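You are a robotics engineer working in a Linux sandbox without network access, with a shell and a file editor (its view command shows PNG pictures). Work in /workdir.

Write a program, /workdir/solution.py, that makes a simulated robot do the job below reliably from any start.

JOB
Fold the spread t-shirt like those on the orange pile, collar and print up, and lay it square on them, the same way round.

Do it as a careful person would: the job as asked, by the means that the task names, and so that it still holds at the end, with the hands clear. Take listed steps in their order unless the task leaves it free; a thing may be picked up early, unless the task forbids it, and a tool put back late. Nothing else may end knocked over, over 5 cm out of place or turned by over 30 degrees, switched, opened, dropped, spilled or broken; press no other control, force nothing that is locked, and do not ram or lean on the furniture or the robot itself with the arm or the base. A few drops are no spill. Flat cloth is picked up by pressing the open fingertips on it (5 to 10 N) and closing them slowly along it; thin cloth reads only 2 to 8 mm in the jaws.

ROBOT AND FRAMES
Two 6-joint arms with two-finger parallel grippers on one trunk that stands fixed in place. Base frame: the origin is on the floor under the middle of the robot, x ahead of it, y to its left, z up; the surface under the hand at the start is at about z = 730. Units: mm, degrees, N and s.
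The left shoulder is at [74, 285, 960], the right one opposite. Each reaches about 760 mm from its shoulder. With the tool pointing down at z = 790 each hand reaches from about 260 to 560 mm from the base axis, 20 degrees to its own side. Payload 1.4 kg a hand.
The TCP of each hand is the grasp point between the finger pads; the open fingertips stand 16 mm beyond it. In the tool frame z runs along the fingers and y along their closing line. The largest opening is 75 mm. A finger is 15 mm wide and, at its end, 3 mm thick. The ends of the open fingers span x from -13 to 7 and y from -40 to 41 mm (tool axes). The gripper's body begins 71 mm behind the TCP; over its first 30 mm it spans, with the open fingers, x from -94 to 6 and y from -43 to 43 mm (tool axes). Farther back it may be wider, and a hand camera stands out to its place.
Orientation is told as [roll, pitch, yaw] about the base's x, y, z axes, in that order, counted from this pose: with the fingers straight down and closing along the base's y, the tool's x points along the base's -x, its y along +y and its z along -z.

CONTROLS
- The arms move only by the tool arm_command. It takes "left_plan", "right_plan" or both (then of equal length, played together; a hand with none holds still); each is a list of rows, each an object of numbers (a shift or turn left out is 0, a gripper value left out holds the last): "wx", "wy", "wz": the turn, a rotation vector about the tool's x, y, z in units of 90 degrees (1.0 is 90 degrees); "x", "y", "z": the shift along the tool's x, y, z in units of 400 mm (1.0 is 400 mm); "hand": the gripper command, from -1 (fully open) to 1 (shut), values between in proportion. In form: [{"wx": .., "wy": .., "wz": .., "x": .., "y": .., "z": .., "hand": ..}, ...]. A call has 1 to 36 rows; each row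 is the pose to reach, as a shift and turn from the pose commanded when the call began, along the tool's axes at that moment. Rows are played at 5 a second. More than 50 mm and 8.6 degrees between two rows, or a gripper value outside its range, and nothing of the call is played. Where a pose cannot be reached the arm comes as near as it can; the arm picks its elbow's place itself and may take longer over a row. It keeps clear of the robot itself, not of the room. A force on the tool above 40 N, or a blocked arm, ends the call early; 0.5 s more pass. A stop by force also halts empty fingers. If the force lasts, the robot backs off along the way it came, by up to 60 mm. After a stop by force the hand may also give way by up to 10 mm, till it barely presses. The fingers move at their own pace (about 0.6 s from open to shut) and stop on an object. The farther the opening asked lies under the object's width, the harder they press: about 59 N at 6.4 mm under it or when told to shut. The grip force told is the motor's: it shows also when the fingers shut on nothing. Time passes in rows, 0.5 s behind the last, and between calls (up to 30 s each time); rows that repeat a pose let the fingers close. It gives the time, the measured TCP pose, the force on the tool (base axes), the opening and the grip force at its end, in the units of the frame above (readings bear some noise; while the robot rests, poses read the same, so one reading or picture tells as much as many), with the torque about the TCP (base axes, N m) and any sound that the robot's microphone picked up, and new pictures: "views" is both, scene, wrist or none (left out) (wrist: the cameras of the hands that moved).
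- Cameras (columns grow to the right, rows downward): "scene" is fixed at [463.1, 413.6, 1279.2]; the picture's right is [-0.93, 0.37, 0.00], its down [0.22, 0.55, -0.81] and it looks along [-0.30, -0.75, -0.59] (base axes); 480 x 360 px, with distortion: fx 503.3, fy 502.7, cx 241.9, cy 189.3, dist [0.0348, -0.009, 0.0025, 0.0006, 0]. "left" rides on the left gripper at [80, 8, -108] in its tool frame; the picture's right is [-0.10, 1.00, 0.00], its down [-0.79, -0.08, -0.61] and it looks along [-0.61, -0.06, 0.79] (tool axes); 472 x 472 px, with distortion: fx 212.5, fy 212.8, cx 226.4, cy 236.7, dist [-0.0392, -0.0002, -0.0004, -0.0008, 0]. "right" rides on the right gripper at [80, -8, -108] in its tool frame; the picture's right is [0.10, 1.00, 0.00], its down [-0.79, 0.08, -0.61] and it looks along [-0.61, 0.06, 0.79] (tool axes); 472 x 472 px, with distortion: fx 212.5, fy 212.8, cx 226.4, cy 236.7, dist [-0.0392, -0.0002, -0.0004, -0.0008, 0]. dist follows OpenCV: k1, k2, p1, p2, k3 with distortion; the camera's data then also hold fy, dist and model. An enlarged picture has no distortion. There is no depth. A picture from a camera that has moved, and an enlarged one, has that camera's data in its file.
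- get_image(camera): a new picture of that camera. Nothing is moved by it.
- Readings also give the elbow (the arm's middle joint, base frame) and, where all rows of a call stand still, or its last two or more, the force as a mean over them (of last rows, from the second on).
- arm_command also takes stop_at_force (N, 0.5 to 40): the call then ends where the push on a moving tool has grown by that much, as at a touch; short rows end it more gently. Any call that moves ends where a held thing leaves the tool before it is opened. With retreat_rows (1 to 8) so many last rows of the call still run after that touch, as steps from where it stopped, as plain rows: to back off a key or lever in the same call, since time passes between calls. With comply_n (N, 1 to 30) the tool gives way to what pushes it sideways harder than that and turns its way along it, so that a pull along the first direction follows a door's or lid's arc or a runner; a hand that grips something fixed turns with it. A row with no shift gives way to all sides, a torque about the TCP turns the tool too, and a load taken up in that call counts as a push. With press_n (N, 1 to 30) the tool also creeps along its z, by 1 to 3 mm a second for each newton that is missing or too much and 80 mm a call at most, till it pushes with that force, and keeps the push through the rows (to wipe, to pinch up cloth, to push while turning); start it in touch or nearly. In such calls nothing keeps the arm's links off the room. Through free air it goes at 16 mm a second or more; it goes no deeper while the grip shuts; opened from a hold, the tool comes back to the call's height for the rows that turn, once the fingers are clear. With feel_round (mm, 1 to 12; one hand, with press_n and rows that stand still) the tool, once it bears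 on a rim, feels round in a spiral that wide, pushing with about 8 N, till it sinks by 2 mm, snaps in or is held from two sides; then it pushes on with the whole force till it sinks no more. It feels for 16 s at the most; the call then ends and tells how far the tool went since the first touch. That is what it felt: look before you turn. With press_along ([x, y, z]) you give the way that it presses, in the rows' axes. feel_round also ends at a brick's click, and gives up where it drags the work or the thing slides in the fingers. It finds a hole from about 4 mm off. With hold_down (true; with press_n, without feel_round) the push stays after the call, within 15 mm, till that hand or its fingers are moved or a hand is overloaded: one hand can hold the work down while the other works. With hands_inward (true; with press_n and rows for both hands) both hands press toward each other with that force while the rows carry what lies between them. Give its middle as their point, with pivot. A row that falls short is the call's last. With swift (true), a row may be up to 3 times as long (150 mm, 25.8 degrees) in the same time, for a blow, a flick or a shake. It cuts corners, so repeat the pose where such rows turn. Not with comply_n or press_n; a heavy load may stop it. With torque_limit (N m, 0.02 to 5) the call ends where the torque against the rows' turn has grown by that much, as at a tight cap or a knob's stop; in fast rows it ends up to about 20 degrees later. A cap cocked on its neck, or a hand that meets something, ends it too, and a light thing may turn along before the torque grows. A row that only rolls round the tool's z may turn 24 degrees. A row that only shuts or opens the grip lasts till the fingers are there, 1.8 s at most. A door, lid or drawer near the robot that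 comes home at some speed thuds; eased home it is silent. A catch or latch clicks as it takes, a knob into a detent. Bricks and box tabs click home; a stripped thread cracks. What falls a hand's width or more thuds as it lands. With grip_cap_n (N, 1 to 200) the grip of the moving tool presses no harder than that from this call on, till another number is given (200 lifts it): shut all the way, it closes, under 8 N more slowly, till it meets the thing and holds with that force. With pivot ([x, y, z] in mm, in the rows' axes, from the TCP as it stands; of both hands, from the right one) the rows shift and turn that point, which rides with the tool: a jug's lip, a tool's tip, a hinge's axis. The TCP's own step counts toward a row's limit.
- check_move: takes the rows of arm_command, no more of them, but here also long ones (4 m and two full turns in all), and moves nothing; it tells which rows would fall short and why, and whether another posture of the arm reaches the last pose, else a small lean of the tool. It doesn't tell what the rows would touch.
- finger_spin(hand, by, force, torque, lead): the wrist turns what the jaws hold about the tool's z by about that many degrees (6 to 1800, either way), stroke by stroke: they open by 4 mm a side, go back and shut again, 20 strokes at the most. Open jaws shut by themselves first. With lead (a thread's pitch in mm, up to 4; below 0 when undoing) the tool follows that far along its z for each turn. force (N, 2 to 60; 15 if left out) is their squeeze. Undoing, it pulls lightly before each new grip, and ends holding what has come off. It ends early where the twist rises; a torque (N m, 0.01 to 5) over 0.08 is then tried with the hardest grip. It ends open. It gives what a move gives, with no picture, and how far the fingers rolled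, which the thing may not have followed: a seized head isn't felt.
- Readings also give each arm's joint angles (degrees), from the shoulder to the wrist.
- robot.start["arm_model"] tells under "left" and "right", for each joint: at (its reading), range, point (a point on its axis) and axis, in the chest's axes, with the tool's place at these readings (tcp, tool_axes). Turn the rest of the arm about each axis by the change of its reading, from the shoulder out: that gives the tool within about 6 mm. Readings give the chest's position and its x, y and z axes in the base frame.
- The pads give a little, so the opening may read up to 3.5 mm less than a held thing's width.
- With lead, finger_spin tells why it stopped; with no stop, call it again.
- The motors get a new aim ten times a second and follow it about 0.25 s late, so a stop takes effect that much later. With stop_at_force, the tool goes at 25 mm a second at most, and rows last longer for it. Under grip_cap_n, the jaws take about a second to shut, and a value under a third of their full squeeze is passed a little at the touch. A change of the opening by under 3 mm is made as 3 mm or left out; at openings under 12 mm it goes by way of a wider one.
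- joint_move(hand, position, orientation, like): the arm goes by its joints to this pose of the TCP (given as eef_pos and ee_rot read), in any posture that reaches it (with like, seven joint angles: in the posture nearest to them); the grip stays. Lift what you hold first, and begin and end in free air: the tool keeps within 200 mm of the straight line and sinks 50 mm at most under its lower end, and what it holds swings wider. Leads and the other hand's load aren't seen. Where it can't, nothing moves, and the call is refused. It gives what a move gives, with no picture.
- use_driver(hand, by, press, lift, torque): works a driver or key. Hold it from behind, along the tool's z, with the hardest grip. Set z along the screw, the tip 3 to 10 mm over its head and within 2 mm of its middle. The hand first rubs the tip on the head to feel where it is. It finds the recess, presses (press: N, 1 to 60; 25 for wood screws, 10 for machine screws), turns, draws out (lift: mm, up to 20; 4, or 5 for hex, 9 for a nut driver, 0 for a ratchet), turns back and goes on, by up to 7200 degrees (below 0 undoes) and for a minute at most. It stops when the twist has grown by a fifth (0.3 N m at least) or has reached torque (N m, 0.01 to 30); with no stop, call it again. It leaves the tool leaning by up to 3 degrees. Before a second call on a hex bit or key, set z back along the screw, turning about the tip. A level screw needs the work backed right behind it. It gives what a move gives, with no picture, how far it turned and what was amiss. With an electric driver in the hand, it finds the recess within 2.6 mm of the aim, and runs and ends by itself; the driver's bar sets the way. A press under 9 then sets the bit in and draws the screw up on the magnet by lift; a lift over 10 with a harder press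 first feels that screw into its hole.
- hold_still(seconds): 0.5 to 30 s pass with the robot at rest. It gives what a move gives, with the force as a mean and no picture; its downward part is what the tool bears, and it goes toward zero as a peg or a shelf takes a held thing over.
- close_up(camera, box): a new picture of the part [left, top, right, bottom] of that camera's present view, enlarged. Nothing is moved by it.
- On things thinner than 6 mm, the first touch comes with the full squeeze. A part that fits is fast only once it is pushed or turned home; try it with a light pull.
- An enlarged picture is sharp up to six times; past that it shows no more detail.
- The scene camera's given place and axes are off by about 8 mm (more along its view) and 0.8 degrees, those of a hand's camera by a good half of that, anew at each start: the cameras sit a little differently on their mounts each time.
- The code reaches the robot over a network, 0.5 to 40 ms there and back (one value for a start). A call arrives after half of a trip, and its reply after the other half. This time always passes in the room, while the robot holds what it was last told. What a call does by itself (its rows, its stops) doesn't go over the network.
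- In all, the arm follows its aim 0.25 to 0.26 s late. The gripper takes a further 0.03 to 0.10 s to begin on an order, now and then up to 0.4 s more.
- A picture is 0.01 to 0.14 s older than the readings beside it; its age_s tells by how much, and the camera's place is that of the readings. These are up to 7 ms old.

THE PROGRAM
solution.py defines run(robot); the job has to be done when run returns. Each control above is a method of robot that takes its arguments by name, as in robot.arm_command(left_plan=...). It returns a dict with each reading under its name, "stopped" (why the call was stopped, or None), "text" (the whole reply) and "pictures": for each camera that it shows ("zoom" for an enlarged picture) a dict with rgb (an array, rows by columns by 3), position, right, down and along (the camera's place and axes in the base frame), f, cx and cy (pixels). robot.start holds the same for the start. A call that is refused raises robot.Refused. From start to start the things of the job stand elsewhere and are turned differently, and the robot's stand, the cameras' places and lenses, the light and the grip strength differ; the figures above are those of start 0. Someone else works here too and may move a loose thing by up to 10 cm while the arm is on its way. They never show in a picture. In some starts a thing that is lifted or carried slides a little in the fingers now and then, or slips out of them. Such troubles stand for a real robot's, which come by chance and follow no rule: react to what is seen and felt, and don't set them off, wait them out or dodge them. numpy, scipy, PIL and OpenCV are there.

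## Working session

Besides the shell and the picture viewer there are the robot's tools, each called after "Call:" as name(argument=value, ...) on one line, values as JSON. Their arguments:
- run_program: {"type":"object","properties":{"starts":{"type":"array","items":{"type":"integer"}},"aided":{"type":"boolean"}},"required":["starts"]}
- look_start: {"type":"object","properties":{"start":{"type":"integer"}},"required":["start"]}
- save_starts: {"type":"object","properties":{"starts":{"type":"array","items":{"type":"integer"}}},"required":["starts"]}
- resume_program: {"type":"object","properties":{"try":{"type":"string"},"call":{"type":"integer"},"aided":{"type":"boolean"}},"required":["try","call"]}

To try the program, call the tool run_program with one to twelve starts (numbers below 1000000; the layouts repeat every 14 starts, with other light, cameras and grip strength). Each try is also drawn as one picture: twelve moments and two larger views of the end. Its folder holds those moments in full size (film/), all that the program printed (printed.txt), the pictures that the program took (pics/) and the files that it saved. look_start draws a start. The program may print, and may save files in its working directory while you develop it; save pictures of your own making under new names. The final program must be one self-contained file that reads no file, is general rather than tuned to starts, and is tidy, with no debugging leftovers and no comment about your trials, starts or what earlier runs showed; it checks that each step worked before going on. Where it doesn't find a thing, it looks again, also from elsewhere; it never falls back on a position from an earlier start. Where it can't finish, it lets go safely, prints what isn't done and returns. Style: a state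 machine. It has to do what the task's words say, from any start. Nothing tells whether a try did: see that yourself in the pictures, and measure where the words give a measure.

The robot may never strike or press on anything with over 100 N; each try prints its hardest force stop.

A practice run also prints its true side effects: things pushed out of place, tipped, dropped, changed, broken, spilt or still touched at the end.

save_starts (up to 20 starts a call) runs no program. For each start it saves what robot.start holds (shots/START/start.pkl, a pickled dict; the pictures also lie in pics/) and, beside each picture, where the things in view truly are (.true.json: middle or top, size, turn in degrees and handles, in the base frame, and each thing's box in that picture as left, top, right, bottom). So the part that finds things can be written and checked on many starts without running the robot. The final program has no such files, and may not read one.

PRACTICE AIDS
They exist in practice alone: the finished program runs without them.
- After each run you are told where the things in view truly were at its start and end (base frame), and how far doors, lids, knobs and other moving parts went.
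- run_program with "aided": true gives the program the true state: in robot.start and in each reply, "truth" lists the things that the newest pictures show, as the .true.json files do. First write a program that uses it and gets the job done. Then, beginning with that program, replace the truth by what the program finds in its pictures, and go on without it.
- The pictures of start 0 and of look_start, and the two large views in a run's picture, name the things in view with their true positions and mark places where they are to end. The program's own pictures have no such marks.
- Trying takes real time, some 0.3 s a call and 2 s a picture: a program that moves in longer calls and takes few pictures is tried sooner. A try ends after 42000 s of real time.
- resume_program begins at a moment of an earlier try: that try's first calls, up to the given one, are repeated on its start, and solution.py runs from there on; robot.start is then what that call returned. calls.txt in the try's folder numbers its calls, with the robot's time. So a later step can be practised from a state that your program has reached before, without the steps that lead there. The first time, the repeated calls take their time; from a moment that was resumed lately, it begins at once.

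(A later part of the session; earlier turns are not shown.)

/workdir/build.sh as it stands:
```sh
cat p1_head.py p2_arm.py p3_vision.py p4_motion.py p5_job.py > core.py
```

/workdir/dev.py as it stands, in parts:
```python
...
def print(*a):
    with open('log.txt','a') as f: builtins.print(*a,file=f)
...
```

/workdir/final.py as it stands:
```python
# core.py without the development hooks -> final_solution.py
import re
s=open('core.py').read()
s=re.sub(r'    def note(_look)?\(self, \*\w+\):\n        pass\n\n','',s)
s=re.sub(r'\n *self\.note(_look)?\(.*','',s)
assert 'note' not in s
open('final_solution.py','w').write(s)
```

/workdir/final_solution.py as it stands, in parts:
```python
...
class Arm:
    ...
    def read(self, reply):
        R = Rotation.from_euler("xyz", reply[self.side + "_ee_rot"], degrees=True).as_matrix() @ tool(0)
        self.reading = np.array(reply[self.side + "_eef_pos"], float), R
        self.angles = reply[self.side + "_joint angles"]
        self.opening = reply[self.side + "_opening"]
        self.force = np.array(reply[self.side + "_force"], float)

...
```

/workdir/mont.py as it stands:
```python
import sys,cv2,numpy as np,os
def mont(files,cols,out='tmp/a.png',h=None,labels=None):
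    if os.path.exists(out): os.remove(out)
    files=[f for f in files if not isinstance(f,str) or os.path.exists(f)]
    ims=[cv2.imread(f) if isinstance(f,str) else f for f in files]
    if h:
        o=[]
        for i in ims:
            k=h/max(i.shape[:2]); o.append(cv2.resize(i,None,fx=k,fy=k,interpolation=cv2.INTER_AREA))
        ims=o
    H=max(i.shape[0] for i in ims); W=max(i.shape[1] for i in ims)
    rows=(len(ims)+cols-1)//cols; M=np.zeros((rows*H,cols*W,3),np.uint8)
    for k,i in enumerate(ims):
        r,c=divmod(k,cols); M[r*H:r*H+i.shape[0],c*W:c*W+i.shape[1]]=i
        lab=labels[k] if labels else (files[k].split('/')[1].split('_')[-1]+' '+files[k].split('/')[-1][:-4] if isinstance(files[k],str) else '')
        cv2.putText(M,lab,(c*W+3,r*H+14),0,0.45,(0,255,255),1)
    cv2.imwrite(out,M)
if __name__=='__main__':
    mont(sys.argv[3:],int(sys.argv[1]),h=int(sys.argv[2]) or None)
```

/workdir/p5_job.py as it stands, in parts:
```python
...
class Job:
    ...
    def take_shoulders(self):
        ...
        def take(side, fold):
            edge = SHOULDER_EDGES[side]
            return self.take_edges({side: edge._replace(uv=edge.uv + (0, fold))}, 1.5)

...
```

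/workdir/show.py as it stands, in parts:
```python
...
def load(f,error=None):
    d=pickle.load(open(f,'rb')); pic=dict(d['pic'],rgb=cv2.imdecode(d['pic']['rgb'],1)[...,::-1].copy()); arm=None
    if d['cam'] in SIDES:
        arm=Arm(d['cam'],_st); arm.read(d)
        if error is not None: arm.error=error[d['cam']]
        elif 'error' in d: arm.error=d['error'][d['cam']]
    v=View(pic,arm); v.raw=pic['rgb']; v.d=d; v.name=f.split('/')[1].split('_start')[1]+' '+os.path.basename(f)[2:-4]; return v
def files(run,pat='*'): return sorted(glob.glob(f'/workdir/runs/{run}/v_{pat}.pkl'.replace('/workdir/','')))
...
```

```bash
cd /workdir && cp tmp/sol_025.py solution.py; for r in 040 041 042; do echo "--- $r"; grep -E "again|pressed|grips|> hem|TROUBLE|op [0-4]\.|tracked" runs/${r}_start116/log.txt | cut -c1-150; done; python - <<'EOF'
from show import *
ims=[];lab=[]
for r in ('040','041','042'):
    d=r+'_start116'; c=files(d,'*carry_right'); ims.append(cv2.resize(load(c[-1]).raw[:280,90:370,::-1],(420,420),interpolation=cv2.INTER_CUBIC)); lab.append(r)
mont(ims,3,labels=lab)
EOF
```

```text
--- 040
  > tracked left [-1.8  3.8  1.2] 0.98
  > pressed 0.95
  #13 t102.7 r112 l tip[449,-86,740] err[-8,-12,3] told[-6,28,-41] F[-3,-2,11] op 2.7/25 
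  #14 t103.5 r129 l tip[449,-86,740] err[-8,-12,4] told[-6,28,-41] F[-3,-3,12] op 2.7/25 
  #16 t105.4 r175 l tip[446,-80,747] err[-3,6,-6] told[4,-8,14] F[3,-3,-2] op 2.7/25 
  > tracked right [-14.8  -2.9   0.3] 0.7
  > pressed 0.94
  #24 t114.4 r377 r tip[557,-98,727] err[4,-9,-9] told[-26,1,-32] F[4,0,10] op 0.0/41 
  #25 t115.1 r392 r tip[557,-98,727] err[4,-9,-9] told[-26,1,-32] F[4,0,10] op 0.0/41 
  > again right
  > tracked right [-12.2  -5.6  -0.6] 0.44
  > pressed 0.94
  #36 t125.1 r590 r tip[546,-87,728] err[8,-14,-7] told[-28,2,-32] F[6,0,10] op 2.6/36 
  #37 t125.8 r606 r tip[546,-87,728] err[8,-14,-7] told[-28,2,-32] F[5,0,10] op 2.6/37 
  > grips [32.8 43.7] [-2.1  2.6] [ 39.6 -55.2] [-12.   -6.4]
  #39 t131.0 r716 l tip[446,-37,842] err[3,4,-6] told[-2,-4,12] F[4,-3,-1] op 2.7/24 | r tip[559,-35,838] err[-5,3,-3] told[9,1,-3] F[-8,-3,0] op 2.4/
  > hem [488.9 101.1  89.3] [-8.7  1.1 -3.4] [0.9] 98
  #41 t133.4 r773 l tip[428,76,754] err[1,1,1] told[-4,6,-12] F[1,-1,2] op 2.7/25 | r tip[541,65,751] err[-6,-1,-1] told[2,2,-14] F[0,1,1] op 2.4/36 
--- 041
  > tracked left [-2.2  3.6  1.2] 0.98
  > pressed 0.9
  #14 t104.0 r124 l tip[434,-102,739] err[-8,-11,3] told[-5,23,-35] F[0,-2,12] op 1.5/18 
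  #15 t104.7 r136 l tip[434,-102,739] err[-8,-11,3] told[-5,23,-35] F[0,-1,9] op 1.5/17 
  #17 t106.7 r169 l tip[430,-96,745] err[-4,6,-8] told[5,-8,16] F[3,-2,-2] op 1.5/18 
  > tracked right [-20.1   4.4  -3.2] 1.0
  > pressed 0.91
  #25 t116.2 r479 r tip[545,-85,728] err[5,-10,-7] told[-26,1,-32] F[4,0,9] op 3.4/23 
  #26 t116.9 r501 r tip[544,-85,729] err[5,-10,-7] told[-26,1,-32] F[5,-1,9] op 3.4/23 
  > grips [24.2 52.8] [-2.6  2.4] [ 37.  -59.4] [-19.   0.]
  #28 t121.9 r615 l tip[435,-37,846] err[1,4,-5] told[0,-4,12] F[5,-4,-1] op 1.5/18 | r tip[566,-36,837] err[-2,3,-2] told[6,1,-4] F[-7,-2,-1] op 3.2/
  > hem [512.4 103.7  89.5] [14.8  3.7 -3.2] [0.9] 88
  #30 t124.3 r673 l tip[443,82,754] err[1,1,0] told[-4,5,-11] F[0,-1,2] op 1.5/18 | r tip[570,69,753] err[-5,2,1] told[8,2,-7] F[-7,-4,2] op 3.2/22 
--- 042
  > tracked left [-1.4  4.2  1.3] 0.99
  > pressed 0.93
  #14 t103.8 r134 l tip[449,-86,739] err[-8,-12,3] told[-3,26,-35] F[-3,-3,11] op 2.6/24 
  #15 t104.5 r146 l tip[452,-86,739] err[-6,-12,3] told[-6,25,-35] F[-2,-2,8] op 2.6/24 
  #17 t106.8 r193 l tip[451,-83,749] err[-1,3,-4] told[2,-5,12] F[3,-1,-2] op 2.6/24 
  > tracked right [-14.6  -2.9   0.2] 0.62
  > pressed 0.89
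  #25 t115.8 r370 r tip[557,-98,727] err[4,-9,-9] told[-25,1,-32] F[5,0,10] op 0.0/39 
  #26 t116.5 r386 r tip[557,-98,727] err[4,-9,-9] told[-25,1,-32] F[5,0,10] op 0.0/39 
  > again right
  > tracked right [-10.4  -5.   -0.6] 0.78
  > pressed 0.91
  #37 t126.2 r566 r tip[566,-108,727] err[8,-15,-10] told[-29,4,-32] F[5,-1,9] op 0.0/43 
  #38 t127.0 r580 r tip[566,-108,727] err[8,-15,-10] told[-29,4,-32] F[5,-1,9] op 0.0/43 
  > again right
  > tracked right [-9.8 -4.4 -0.1] 0.24
  > pressed 0.88
  #49 t137.4 r785 r tip[543,-76,729] err[10,-14,-7] told[-31,4,-33] F[6,0,9] op 3.2/19 
  #50 t138.2 r802 r tip[543,-76,729] err[10,-14,-7] told[-31,4,-33] F[5,-2,9] op 3.2/19 
  > grips [33.8 43. ] [-1.8  3. ] [ 43.9 -51.4] [-9.7 -4.5]
  #52 t143.2 r901 l tip[447,-38,845] err[3,2,-4] told[-2,-2,11] F[4,-2,-1] op 2.6/24 | r tip[559,-35,840] err[-1,3,0] told[6,0,-7] F[-8,-1,-1] op 3.2/
  > hem [483.   98.7  91.2] [-14.4  -1.3  -1.6] [0.9] 98
  #54 t145.7 r951 l tip[424,74,754] err[1,2,0] told[-4,5,-11] F[0,0,2] op 2.6/24 | r tip[534,64,753] err[-5,-1,1] told[1,1,-16] F[0,0,2] op 3.2/18 
```

View /workdir/tmp/a.png

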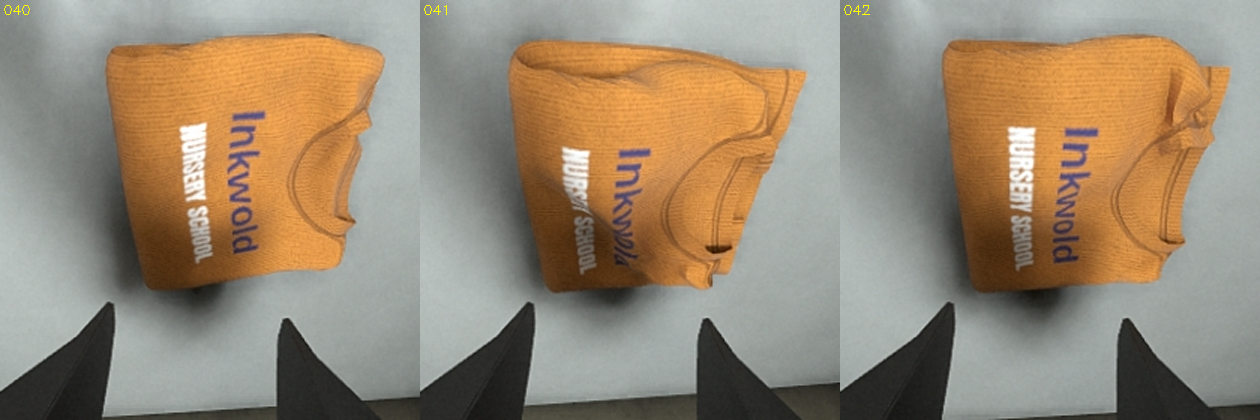

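```bash
cd /workdir && python - <<'EOF'
s=open('p5_job.py').read()
assert "edge.uv + (0, fold))}, 1.5)" in s
s=s.replace("edge.uv + (0, fold))}, 1.5)","edge.uv + (0, fold))}, 2.0)")
open('p5_job.py','w').write(s)
EOF
sh build.sh && python final.py && cp final_solution.py solution.py && cp solution.py tmp/sol_043.py && python -c "import solution" && timeout 500 python mock.py q 1 5 | tail -4
```

```text
Done: the shirt lies on the pile, its size off by 3 mm and its edges by up to 2 mm
1 t=194 calls 128 pics 43 survey:62 shift:170 flip:80 side:54 halve:35 carry:307 smooth:482 inspect:528
Done: the shirt lies on the pile, its size off by 3 mm and its edges by up to 2 mm
5 t=190 calls 123 pics 43 survey:74 shift:172 flip:76 side:55 halve:36 carry:307 smooth:479 inspect:528
```

Call:
run_program(starts=[124,125,126,127,128,129,130,131,132,133,134,135])

```text
start 124: the program ran to its end; ended at 214 s after 161 calls; force stops 0; side effects: none; picture: runs/043_start124/film.png
truly, at the start (base frame, mm): orange t-shirt middle [428.0, 1.0, 732.0], its own corners (two of the hem, then the upper outer ends) [[590.0, -195.0, 732.0], [664.0, 97.0, 732.0], [387.0, 249.0, 733.0], [274.0, -197.0, 733.0]], the middle of its top edge [254.0, 45.0, 732.0], 100% lying open; folded orange t-shirt middle [312.0, -421.0, 781.0], turned -90.0 degrees; folded orange t-shirt middle [318.0, -423.0, 760.0], turned -89.0 degrees; folded orange t-shirt middle [312.0, -418.0, 740.0], turned -91.0 degrees
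truly, at the end (base frame, mm): orange t-shirt middle [307.0, -431.0, 801.0], its own corners (two of the hem, then the upper outer ends) [[403.0, -413.0, 801.0], [400.0, -476.0, 799.0], [337.0, -401.0, 812.0], [331.0, -430.0, 797.0]], the middle of its top edge [391.0, -426.0, 802.0], 30% lying open; folded orange t-shirt middle [312.0, -422.0, 781.0], turned -90.0 degrees; folded orange t-shirt middle [318.0, -423.0, 760.0], turned -89.0 degrees; folded orange t-shirt middle [312.0, -418.0, 740.0], turned -91.0 degrees
Done: the shirt lies on the pile, its size off by 17 mm and its edges by up to 15 mm

start 125: the program ran to its end; ended at 213 s after 155 calls; force stops 0; side effects: none; picture: runs/043_start125/film.png
truly, at the start (base frame, mm): orange t-shirt middle [374.0, -90.0, 732.0], its own corners (two of the hem, then the upper outer ends) [[575.0, -247.0, 732.0], [584.0, 54.0, 732.0], [280.0, 143.0, 733.0], [266.0, -317.0, 733.0]], the middle of its top edge [194.0, -85.0, 732.0], 100% lying open; folded orange t-shirt middle [312.0, -471.0, 781.0], turned -90.0 degrees; folded orange t-shirt middle [318.0, -473.0, 760.0], turned -89.0 degrees; folded orange t-shirt middle [312.0, -468.0, 740.0], turned -91.0 degrees
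truly, at the end (base frame, mm): orange t-shirt middle [303.0, -478.0, 802.0], its own corners (two of the hem, then the upper outer ends) [[407.0, -455.0, 801.0], [408.0, -514.0, 800.0], [324.0, -449.0, 813.0], [312.0, -467.0, 796.0]], the middle of its top edge [380.0, -489.0, 796.0], 30% lying open; folded orange t-shirt middle [312.0, -472.0, 781.0], turned -90.0 degrees; folded orange t-shirt middle [318.0, -473.0, 760.0], turned -89.0 degrees; folded orange t-shirt middle [312.0, -468.0, 740.0], turned -91.0 degrees
Done: the shirt lies on the pile, its size off by 18 mm and its edges by up to 14 mm

start 126: the program ran to its end; ended at 207 s after 150 calls; force stops 0; side effects: none; picture: runs/043_start126/film.png
truly, at the start (base frame, mm): orange t-shirt middle [420.0, -46.0, 732.0], its own corners (two of the hem, then the upper outer ends) [[610.0, -215.0, 732.0], [639.0, 84.0, 733.0], [342.0, 193.0, 733.0], [297.0, -265.0, 733.0]], the middle of its top edge [241.0, -28.0, 732.0], 100% lying open; folded orange t-shirt middle [312.0, -521.0, 781.0], turned -90.0 degrees; folded orange t-shirt middle [318.0, -523.0, 760.0], turned -89.0 degrees; folded orange t-shirt middle [312.0, -518.0, 740.0], turned -91.0 degrees
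truly, at the end (base frame, mm): orange t-shirt middle [300.0, -524.0, 802.0], its own corners (two of the hem, then the upper outer ends) [[393.0, -504.0, 801.0], [398.0, -560.0, 799.0], [338.0, -487.0, 803.0], [316.0, -515.0, 796.0]], the middle of its top edge [385.0, -535.0, 797.0], 29% lying open; folded orange t-shirt middle [318.0, -523.0, 760.0], turned -89.0 degrees; folded orange t-shirt middle [312.0, -518.0, 740.0], turned -91.0 degrees
Done: the shirt lies on the pile, its size off by 16 mm and its edges by up to 13 mm

start 127: the program ran to its end; ended at 207 s after 153 calls; force stops 0; side effects: none; picture: runs/043_start127/film.png
truly, at the start (base frame, mm): orange t-shirt middle [494.0, 42.0, 732.0], its own corners (two of the hem, then the upper outer ends) [[702.0, -105.0, 732.0], [697.0, 196.0, 732.0], [389.0, 270.0, 733.0], [397.0, -190.0, 733.0]], the middle of its top edge [314.0, 39.0, 732.0], 100% lying open; folded orange t-shirt middle [412.0, -371.0, 781.0], turned -90.0 degrees; folded orange t-shirt middle [418.0, -373.0, 760.0], turned -89.0 degrees; folded orange t-shirt middle [412.0, -368.0, 740.0], turned -91.0 degrees
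truly, at the end (base frame, mm): orange t-shirt middle [405.0, -372.0, 801.0], its own corners (two of the hem, then the upper outer ends) [[518.0, -344.0, 797.0], [507.0, -399.0, 798.0], [433.0, -340.0, 805.0], [403.0, -371.0, 795.0]], the middle of its top edge [485.0, -376.0, 797.0], 30% lying open; folded orange t-shirt middle [412.0, -371.0, 781.0], turned -90.0 degrees; folded orange t-shirt middle [418.0, -373.0, 760.0], turned -89.0 degrees; folded orange t-shirt middle [412.0, -368.0, 740.0], turned -91.0 degrees
Done: the shirt lies on the pile, its size off by 11 mm and its edges by up to 11 mm

start 128: the program ran to its end; ended at 204 s after 159 calls; force stops 0; side effects: none; picture: runs/043_start128/film.png
truly, at the start (base frame, mm): orange t-shirt middle [397.0, 90.0, 732.0], its own corners (two of the hem, then the upper outer ends) [[622.0, -29.0, 732.0], [578.0, 269.0, 732.0], [264.0, 303.0, 733.0], [331.0, -152.0, 733.0]], the middle of its top edge [219.0, 64.0, 732.0], 100% lying open; folded orange t-shirt middle [312.0, -321.0, 781.0], turned -90.0 degrees; folded orange t-shirt middle [318.0, -323.0, 760.0], turned -89.0 degrees; folded orange t-shirt middle [312.0, -318.0, 740.0], turned -91.0 degrees
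truly, at the end (base frame, mm): orange t-shirt middle [304.0, -325.0, 802.0], its own corners (two of the hem, then the upper outer ends) [[408.0, -292.0, 805.0], [410.0, -348.0, 798.0], [320.0, -289.0, 813.0], [314.0, -335.0, 796.0]], the middle of its top edge [379.0, -323.0, 796.0], 29% lying open; folded orange t-shirt middle [312.0, -321.0, 781.0], turned -90.0 degrees; folded orange t-shirt middle [318.0, -323.0, 760.0], turned -89.0 degrees; folded orange t-shirt middle [312.0, -318.0, 740.0], turned -91.0 degrees
Done: the shirt lies on the pile, its size off by 9 mm and its edges by up to 13 mm

start 129: the program ran to its end; ended at 207 s after 153 calls; force stops 0; side effects: none; picture: runs/043_start129/film.png
truly, at the start (base frame, mm): orange t-shirt middle [526.0, 87.0, 732.0], its own corners (two of the hem, then the upper outer ends) [[709.0, -90.0, 732.0], [750.0, 209.0, 732.0], [458.0, 329.0, 733.0], [395.0, -127.0, 733.0]], the middle of its top edge [348.0, 112.0, 732.0], 100% lying open; folded orange t-shirt middle [412.0, -321.0, 781.0], turned -90.0 degrees; folded orange t-shirt middle [418.0, -323.0, 760.0], turned -89.0 degrees; folded orange t-shirt middle [412.0, -318.0, 740.0], turned -91.0 degrees
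truly, at the end (base frame, mm): orange t-shirt middle [406.0, -322.0, 802.0], its own corners (two of the hem, then the upper outer ends) [[505.0, -304.0, 804.0], [500.0, -356.0, 798.0], [425.0, -284.0, 811.0], [399.0, -308.0, 796.0]], the middle of its top edge [490.0, -328.0, 806.0], 28% lying open; folded orange t-shirt middle [412.0, -321.0, 781.0], turned -90.0 degrees; folded orange t-shirt middle [418.0, -323.0, 760.0], turned -89.0 degrees; folded orange t-shirt middle [412.0, -318.0, 740.0], turned -91.0 degrees
Done: the shirt lies on the pile, its size off by 10 mm and its edges by up to 9 mm

start 130: the program ran to its end; ended at 220 s after 158 calls; force stops 0; side effects: none; picture: runs/043_start130/film.png
truly, at the start (base frame, mm): orange t-shirt middle [416.0, -57.0, 732.0], its own corners (two of the hem, then the upper outer ends) [[636.0, -185.0, 732.0], [604.0, 115.0, 733.0], [291.0, 162.0, 733.0], [340.0, -296.0, 733.0]], the middle of its top edge [237.0, -76.0, 732.0], 100% lying open; folded orange t-shirt middle [312.0, -471.0, 781.0], turned -90.0 degrees; folded orange t-shirt middle [318.0, -473.0, 760.0], turned -89.0 degrees; folded orange t-shirt middle [312.0, -468.0, 740.0], turned -91.0 degrees
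truly, at the end (base frame, mm): orange t-shirt middle [304.0, -475.0, 802.0], its own corners (two of the hem, then the upper outer ends) [[408.0, -450.0, 806.0], [398.0, -517.0, 798.0], [342.0, -444.0, 804.0], [283.0, -462.0, 796.0]], the middle of its top edge [387.0, -485.0, 797.0], 29% lying open; folded orange t-shirt middle [307.0, -475.0, 781.0], turned -91.0 degrees; folded orange t-shirt middle [314.0, -477.0, 760.0], turned -90.0 degrees; folded orange t-shirt middle [307.0, -472.0, 740.0], turned -93.0 degrees
Done: the shirt lies on the pile, its size off by 14 mm and its edges by up to 12 mm

start 131: the program ran to its end; ended at 213 s after 155 calls; force stops 0; side effects: none; picture: runs/043_start131/film.png
truly, at the start (base frame, mm): orange t-shirt middle [509.0, 101.0, 732.0], its own corners (two of the hem, then the upper outer ends) [[728.0, -29.0, 732.0], [699.0, 271.0, 732.0], [386.0, 321.0, 733.0], [431.0, -138.0, 733.0]], the middle of its top edge [330.0, 84.0, 732.0], 100% lying open; folded orange t-shirt middle [412.0, -371.0, 781.0], turned -90.0 degrees; folded orange t-shirt middle [418.0, -373.0, 760.0], turned -89.0 degrees; folded orange t-shirt middle [412.0, -368.0, 740.0], turned -91.0 degrees
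truly, at the end (base frame, mm): orange t-shirt middle [411.0, -367.0, 802.0], its own corners (two of the hem, then the upper outer ends) [[513.0, -334.0, 794.0], [504.0, -395.0, 795.0], [462.0, -349.0, 801.0], [367.0, -324.0, 800.0]], the middle of its top edge [496.0, -366.0, 796.0], 29% lying open; folded orange t-shirt middle [399.0, -371.0, 781.0], turned -90.0 degrees; folded orange t-shirt middle [418.0, -373.0, 760.0], turned -89.0 degrees; folded orange t-shirt middle [412.0, -368.0, 740.0], turned -91.0 degrees
Done: the shirt lies on the pile, its size off by 13 mm and its edges by up to 19 mm

start 132: the program ran to its end; ended at 226 s after 171 calls; force stops 0; side effects: none; picture: runs/043_start132/film.png
truly, at the start (base frame, mm): orange t-shirt middle [501.0, 123.0, 732.0], its own corners (two of the hem, then the upper outer ends) [[678.0, -60.0, 732.0], [729.0, 237.0, 732.0], [440.0, 366.0, 733.0], [363.0, -87.0, 733.0]], the middle of its top edge [324.0, 153.0, 732.0], 100% lying open; folded orange t-shirt middle [412.0, -321.0, 781.0], turned -90.0 degrees; folded orange t-shirt middle [418.0, -323.0, 760.0], turned -89.0 degrees; folded orange t-shirt middle [412.0, -318.0, 740.0], turned -91.0 degrees
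truly, at the end (base frame, mm): orange t-shirt middle [403.0, -321.0, 802.0], its own corners (two of the hem, then the upper outer ends) [[498.0, -313.0, 799.0], [505.0, -350.0, 796.0], [422.0, -282.0, 811.0], [376.0, -314.0, 796.0]], the middle of its top edge [480.0, -324.0, 807.0], 28% lying open; folded orange t-shirt middle [399.0, -322.0, 781.0], turned -90.0 degrees; folded orange t-shirt middle [418.0, -323.0, 760.0], turned -89.0 degrees; folded orange t-shirt middle [412.0, -318.0, 740.0], turned -91.0 degrees
Done: the shirt lies on the pile, its size off by 6 mm and its edges by up to 12 mm

start 133: the program ran to its end; ended at 209 s after 158 calls; force stops 0; side effects: none; picture: runs/043_start133/film.png
truly, at the start (base frame, mm): orange t-shirt middle [429.0, 78.0, 732.0], its own corners (two of the hem, then the upper outer ends) [[627.0, -81.0, 732.0], [641.0, 219.0, 732.0], [338.0, 312.0, 733.0], [318.0, -148.0, 733.0]], the middle of its top edge [249.0, 86.0, 732.0], 100% lying open; folded orange t-shirt middle [312.0, -371.0, 781.0], turned -90.0 degrees; folded orange t-shirt middle [318.0, -373.0, 760.0], turned -89.0 degrees; folded orange t-shirt middle [312.0, -368.0, 740.0], turned -91.0 degrees
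truly, at the end (base frame, mm): orange t-shirt middle [309.0, -381.0, 801.0], its own corners (two of the hem, then the upper outer ends) [[416.0, -360.0, 800.0], [408.0, -420.0, 798.0], [323.0, -356.0, 811.0], [316.0, -374.0, 798.0]], the middle of its top edge [386.0, -388.0, 810.0], 30% lying open; folded orange t-shirt middle [312.0, -371.0, 781.0], turned -90.0 degrees; folded orange t-shirt middle [318.0, -373.0, 760.0], turned -89.0 degrees; folded orange t-shirt middle [312.0, -368.0, 740.0], turned -91.0 degrees
Done: the shirt lies on the pile, its size off by 17 mm and its edges by up to 14 mm

start 134: the program ran to its end; ended at 221 s after 168 calls; force stops 0; side effects: none; picture: runs/043_start134/film.png
truly, at the start (base frame, mm): orange t-shirt middle [467.0, -4.0, 732.0], its own corners (two of the hem, then the upper outer ends) [[635.0, -195.0, 732.0], [700.0, 99.0, 732.0], [418.0, 242.0, 733.0], [319.0, -207.0, 733.0]], the middle of its top edge [291.0, 35.0, 732.0], 100% lying open; folded orange t-shirt middle [362.0, -421.0, 781.0], turned -90.0 degrees; folded orange t-shirt middle [368.0, -423.0, 760.0], turned -89.0 degrees; folded orange t-shirt middle [362.0, -418.0, 740.0], turned -91.0 degrees
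truly, at the end (base frame, mm): orange t-shirt middle [350.0, -417.0, 803.0], its own corners (two of the hem, then the upper outer ends) [[448.0, -397.0, 809.0], [442.0, -444.0, 797.0], [394.0, -378.0, 803.0], [312.0, -376.0, 802.0]], the middle of its top edge [433.0, -410.0, 801.0], 27% lying open; folded orange t-shirt middle [360.0, -421.0, 781.0], turned -90.0 degrees; folded orange t-shirt middle [368.0, -423.0, 760.0], turned -89.0 degrees; folded orange t-shirt middle [362.0, -418.0, 740.0], turned -91.0 degrees
Done: the shirt lies on the pile, its size off by 4 mm and its edges by up to 11 mm

start 135: the program ran to its end; ended at 218 s after 157 calls; force stops 0; side effects: none; picture: runs/043_start135/film.png
truly, at the start (base frame, mm): orange t-shirt middle [432.0, -45.0, 732.0], its own corners (two of the hem, then the upper outer ends) [[616.0, -221.0, 732.0], [655.0, 78.0, 733.0], [362.0, 197.0, 733.0], [302.0, -260.0, 733.0]], the middle of its top edge [254.0, -21.0, 732.0], 100% lying open; folded orange t-shirt middle [312.0, -471.0, 781.0], turned -90.0 degrees; folded orange t-shirt middle [318.0, -473.0, 760.0], turned -89.0 degrees; folded orange t-shirt middle [312.0, -468.0, 740.0], turned -91.0 degrees
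truly, at the end (base frame, mm): orange t-shirt middle [301.0, -478.0, 802.0], its own corners (two of the hem, then the upper outer ends) [[407.0, -464.0, 801.0], [408.0, -519.0, 799.0], [343.0, -458.0, 799.0], [289.0, -453.0, 796.0]], the middle of its top edge [376.0, -480.0, 797.0], 31% lying open; folded orange t-shirt middle [312.0, -471.0, 781.0], turned -90.0 degrees; folded orange t-shirt middle [318.0, -473.0, 760.0], turned -89.0 degrees; folded orange t-shirt middle [312.0, -468.0, 740.0], turned -91.0 degrees
Done: the shirt lies on the pile, its size off by 18 mm and its edges by up to 12 mm
```

```bash
cd /workdir; cat t31.py; python t31.py 043 top; cp tmp/a.png tmp/043_top.png; python t31.py 043 oblique; cp tmp/a.png tmp/043_obl.png
```

```text
# end views of a clean run from pics/: top view before and after smoothing (t31.py RUN top|oblique|bundle)
import sys,glob,json,cv2,numpy as np
from core import *
from show import top
from mont import mont
run,kind=sys.argv[1:3]; ims=[];lab=[]
def pic(f):
    d=json.load(open(f[:-3]+'json')); d['rgb']=cv2.imread(f)[...,::-1].copy(); v=View(d); v.raw=d['rgb']; return v
for d in sorted(glob.glob(f'runs/{run}_start*'),key=lambda d:int(d.split('start')[1])):
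    s=d.split('start')[1]
    if len(sys.argv)>3 and s not in sys.argv[3:]: continue
    fs=sorted(glob.glob(d+'/pics/*_right.png'))
    if kind=='oblique':
        ims.append(cv2.resize(pic(fs[-1]).raw[:260,90:370,::-1],None,fx=1.15,fy=1.15,interpolation=cv2.INTER_CUBIC)); lab.append(s)
    elif kind=='top':
        p=pic(fs[-9]); g=find_folded(p,PILE_FORM); g=fit(folded_shape,g,[20,20,10,10,10,1],[p])[0]; c=place(g,(g[3]/2,0))
        for f in (fs[-4],fs[-2]):
            im=top([pic(f)],816,c[0]-140,c[0]+140,c[1]-135,c[1]+135,1.25)
            P=folded_shape(g)[0]; cv2.polylines(im,[np.c_[(c[1]+135-P[:,1])/1.25,(c[0]+140-P[:,0])/1.25].astype(np.int32)],True,(255,255,0)); ims.append(im); lab.append(s)
    else:
        ims.append(pic(fs[-7]).raw[:260,90:370,::-1]); lab.append(s)
mont(ims,6 if kind=='top' else 4,labels=lab)
```

View /workdir/tmp/043_top.png

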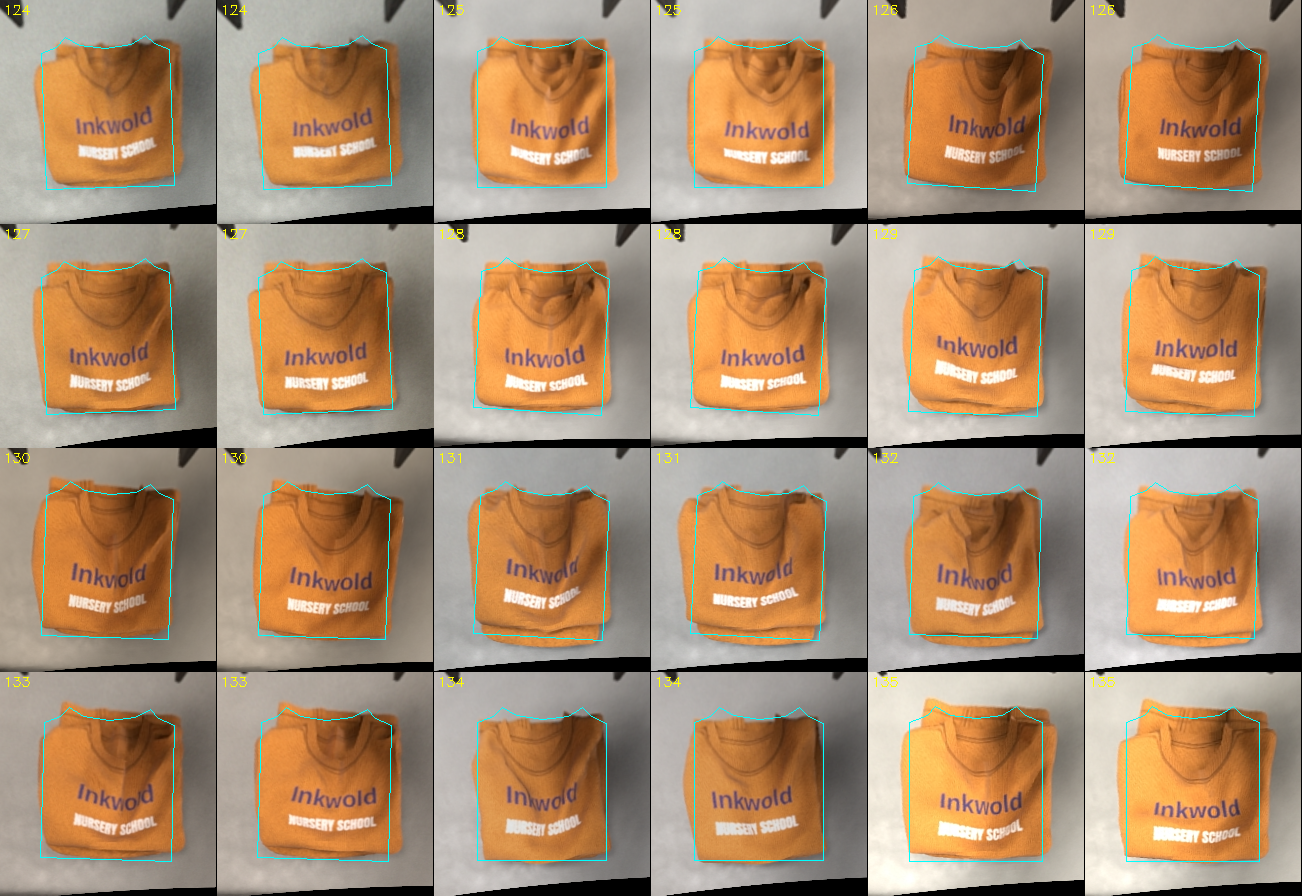

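View /workdir/tmp/043_obl.png

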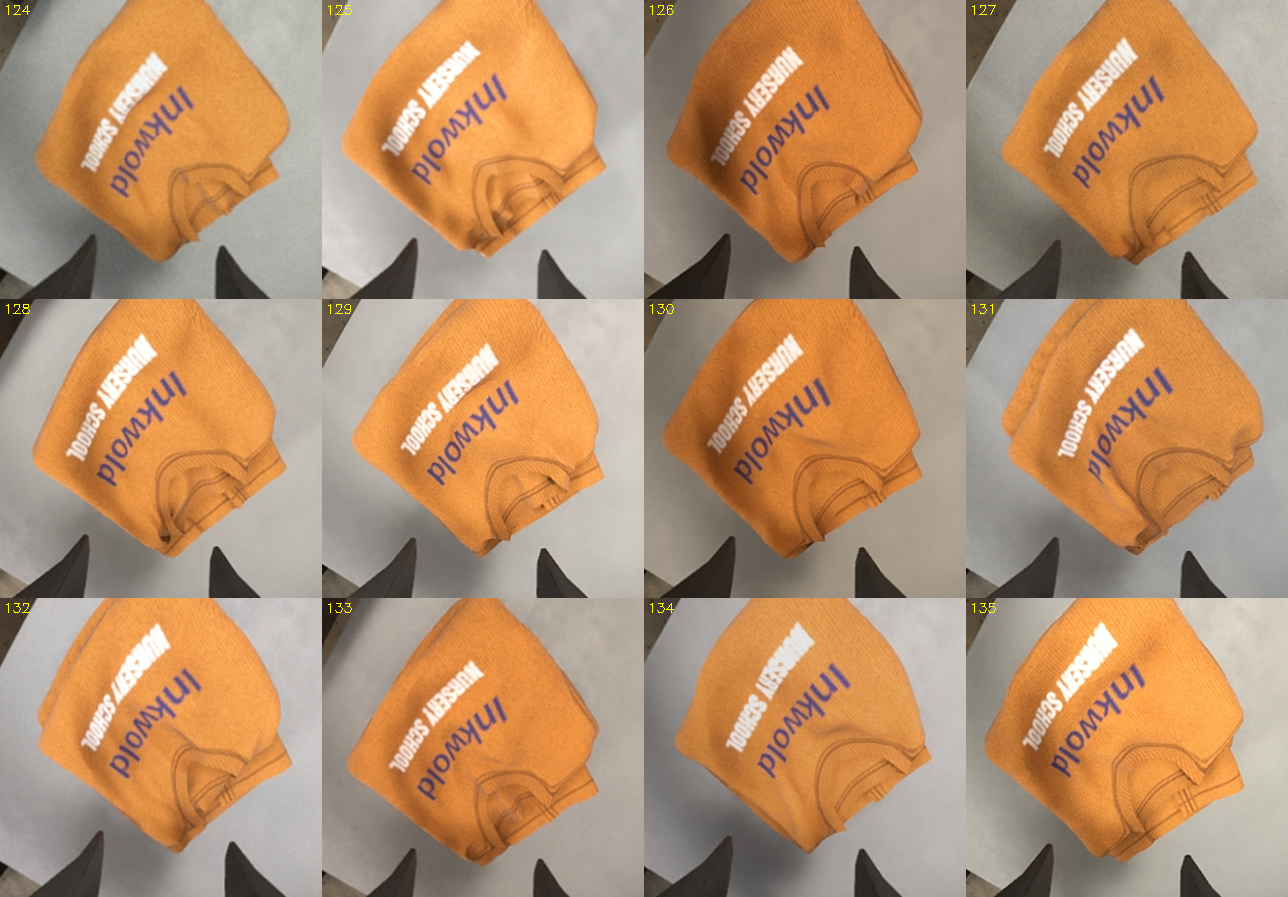

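```bash
cd /workdir && cat > t43.py <<'EOF'
# when does the pile's top shirt move?
import sys,glob,pickle,numpy as np,re,os
for run in sys.argv[1:]:
  for d in sorted(glob.glob(f'runs/{run}_start*'),key=lambda d:int(d.split('start')[1])):
    fs=sorted(glob.glob(d+'/v_*carry_*.pkl')+glob.glob(d+'/v_*smooth_*.pkl')+glob.glob(d+'/v_*inspect_*.pkl')); out=[];p0=None
    for f in fs:
        D=pickle.load(open(f,'rb')); P=[t for t in D.get('truth',[]) if 'size' in t and t['centre'][2]>775]
        if not P: out.append('.'); continue
        c=np.array(P[0]['centre'][:2]); p0=c if p0 is None else p0; out.append('%d,%d'%tuple(c-p0))
    if p0 is None: continue
    L=open(d+'/log.txt').read(); seg=L[L.index('> bite'):]; seg=seg[:seg.index('== ')] if '== ' in seg else seg
    m=re.findall(r'tip\[(-?\d+),(-?\d+),(\d+)\] err(\S+) told\S+ F(\S+) op',seg)
    print(d[5:].ljust(13),p0,' '.join(out[5:]),'|',' '.join('z%s F%s'%(x[2],x[4]) for x in m[1:3]))
EOF
python t43.py 038 024 023; sed -n '/> bite/,/== smooth/p' runs/038_start122/log.txt | cut -c1-170
```

```text
038_start112  [ 312. -521.] . . 0,0 0,0 0,0 0,0 0,0 . . . . | z806 F[0,0,2] z807 F[1,0,2]
038_start113  [ 412. -371.] 0,0 0,0 0,0 0,0 -6,-1 -6,-1 -6,-1 -6,-1 -6,-1 -6,-1 -6,-1 | z805 F[2,-1,-1] z809 F[2,-1,-1]
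038_start114  [ 312. -321.] 0,0 0,0 0,0 0,0 0,0 0,0 0,0 0,0 0,0 0,0 0,0 | z808 F[-1,1,0] z807 F[-3,0,0]
038_start115  [ 412. -321.] 0,0 0,0 0,0 0,0 0,0 0,0 0,0 0,0 -1,2 -1,2 -1,2 | z806 F[3,0,0] z809 F[3,-1,-1]
038_start117  [ 412. -371.] 0,0 0,0 0,0 0,0 0,0 0,0 0,0 0,0 0,0 0,0 0,0 | z804 F[2,-1,0] z807 F[2,0,-1]
038_start118  [ 412. -321.] 0,0 0,0 0,0 0,0 0,0 0,0 0,0 0,0 0,0 0,0 0,0 | z806 F[3,0,-1] z808 F[4,0,-2]
038_start119  [ 312. -371.] 0,0 0,0 0,0 0,0 -11,-1 -11,-1 -11,-1 -11,-1 -11,-1 -11,-1 -11,-1 | z807 F[-2,1,0] z805 F[-2,2,0]
038_start120  [ 362. -421.] 0,0 0,0 0,0 0,0 0,0 0,0 0,0 0,0 0,0 0,0 0,0 | z808 F[2,0,1] z810 F[0,0,0]
038_start121  [ 312. -471.] . . 0,0 0,0 0,0 0,0 0,0 . 0,-1 0,-1 0,-1 | z805 F[1,-1,2] z805 F[1,-1,1]
038_start122  [ 362. -521.] . . 0,0 0,0 -17,-1 -17,-1 -17,-1 -17,-1 -17,-1 -17,-1 -17,-1 | z809 F[1,0,2] z810 F[0,0,2]
038_start123  [ 362. -371.] 0,0 0,0 0,0 0,0 0,0 0,0 0,0 0,0 0,0 0,0 0,0 | z809 F[2,-1,-1] z809 F[2,0,0]
024_start30   [ 312. -321.] 0,0 0,0 0,0 0,0 0,0 0,0 0,0 0,0 0,0 0,0 0,0 | z844 F[2,0,0] z806 F[-1,-1,-1]
024_start87   [ 412. -321.] 0,0 0,0 0,0 0,0 0,0 0,0 0,0 0,0 0,0 0,0 0,0 | z841 F[2,1,0] z808 F[3,0,-1]
024_start88   [ 312. -471.] . . 0,0 0,0 0,0 0,0 0,0 -1,0 -1,1 -1,1 -1,1 | z843 F[2,-2,0] z807 F[1,0,2]
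024_start89   [ 412. -371.] 0,0 0,0 0,0 0,0 0,0 0,0 0,0 0,0 0,0 0,0 0,0 | z842 F[2,0,-1] z803 F[3,-1,-1]
024_start90   [ 412. -321.] 0,0 0,0 0,0 0,0 0,0 0,0 0,0 0,0 0,0 0,0 0,0 | z844 F[3,0,-1] z806 F[2,0,-1]
024_start91   [ 312. -371.] 0,0 0,0 0,0 0,0 0,0 0,0 0,0 0,0 0,0 0,0 0,0 | z844 F[3,0,0] z807 F[-2,0,1]
024_start92   [ 362. -421.] 0,0 0,0 0,0 0,0 0,0 0,0 0,0 . . . . | z843 F[2,-2,0] z809 F[2,0,2]
024_start93   [ 312. -471.] . . 0,0 0,0 0,0 0,0 0,0 . . 0,0 0,0 | z842 F[0,-1,0] z803 F[1,-1,3]
024_start94   [ 362. -521.] . . 0,0 0,0 0,0 0,0 0,0 0,0 -1,0 -1,0 -1,0 | z841 F[2,-2,-1] z811 F[1,0,2]
024_start95   [ 362. -371.] 0,0 0,0 0,0 0,0 0,0 0,0 0,0 0,0 0,0 0,0 0,0 | z842 F[2,0,-1] z812 F[3,0,-1]
024_start96   [ 312. -421.] . . 0,0 0,0 0,0 0,0 0,0 . . . . | z845 F[2,0,0] z809 F[-1,0,0]
024_start97   [ 312. -471.] 0,0 . 0,0 0,0 0,0 0,0 0,0 0,0 . . 0,0 | z845 F[1,-1,-1] z806 F[2,-1,2]
023_start46   [ 312. -471.] . . 0,0 0,0 -1,0 -1,0 -1,0 -1,0 -1,-1 -1,-1 . | z842 F[2,-1,-1] z805 F[2,0,2]
023_start49   [ 312. -371.] 0,0 0,0 0,0 0,0 0,0 0,0 0,0 0,0 0,0 0,0 0,0 | z844 F[2,-1,-1] z806 F[-2,1,-1]
023_start53   [ 362. -371.] 0,0 0,0 0,0 0,0 0,0 0,0 0,0 0,0 0,0 0,0 0,0 | z846 F[2,0,0] z810 F[2,1,-2]
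023_start56   [ 312. -521.] . . 0,0 0,0 0,0 0,0 0,0 -5,0 -5,0 -5,0 -5,0 | z842 F[2,-3,-1] z809 F[1,0,2]
023_start57   [ 412. -371.] 0,0 0,0 0,0 0,0 0,0 0,0 0,0 0,0 -1,2 -1,2 -1,2 | z843 F[2,0,0] z804 F[3,-1,-1]
023_start61   [ 412. -371.] 0,0 0,0 0,0 0,0 0,0 0,0 0,0 0,0 0,0 0,0 0,0 | z841 F[3,0,-1] z805 F[2,0,-1]
023_start73   [ 412. -321.] 0,0 0,0 0,0 0,0 0,0 0,0 0,0 0,0 0,0 0,0 0,0 | z841 F[2,1,0] z807 F[2,1,0]
023_start76   [ 412. -321.] 0,0 0,0 0,0 0,0 0,0 0,0 0,0 0,0 0,0 0,0 0,0 | z841 F[2,0,-1] z806 F[3,0,0]
023_start78   [ 362. -421.] 0,0 0,0 0,0 0,0 0,0 0,0 0,0 0,0 0,0 0,0 0,0 | z841 F[2,0,0] z807 F[1,1,2]
023_start79   [ 312. -471.] . . 0,0 0,0 0,0 0,0 0,0 . . . . | z844 F[1,-2,0] z805 F[1,0,1]
023_start80   [ 362. -521.] . . 0,0 0,0 0,0 0,0 0,0 0,0 0,0 0,0 0,0 | z841 F[2,-3,-1] z810 F[1,0,1]
  > bite 18.25 4.59
  #133 t153.0 r2817 r tip[485,-517,865] err[-1,1,-5] told[-1,-5,15] F[2,-2,-1] op 4.3/11 
      T mid [ 491 -522  791] top 883 neck [ 542 -541  754] hem [ 536 -498  544 -554] slv [ 505 -487  485 -523]
  #136 t156.2 r2937 r tip[297,-520,809] err[-1,2,2] told[-1,-1,-1] F[1,0,2] op 4.3/11 
      T mid [ 357 -524  804] top 838 neck [ 438 -541  819] hem [ 439 -503  450 -551] slv [ 399 -490  359 -524]
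  #139 t157.1 r2972 r tip[298,-522,810] err[0,0,2] told[-1,1,-2] F[0,0,2] op 40.4/0 
      T mid [ 358 -523  804] top 837 neck [ 440 -538  816] hem [ 440 -503  451 -551] slv [ 399 -490  359 -524]
  #140 t159.3 r2979 r tip[266,-524,928] err[2,-3,-1] told[-1,2,9] F[1,1,-2] op 40.4/0 
== smooth after call 140
```

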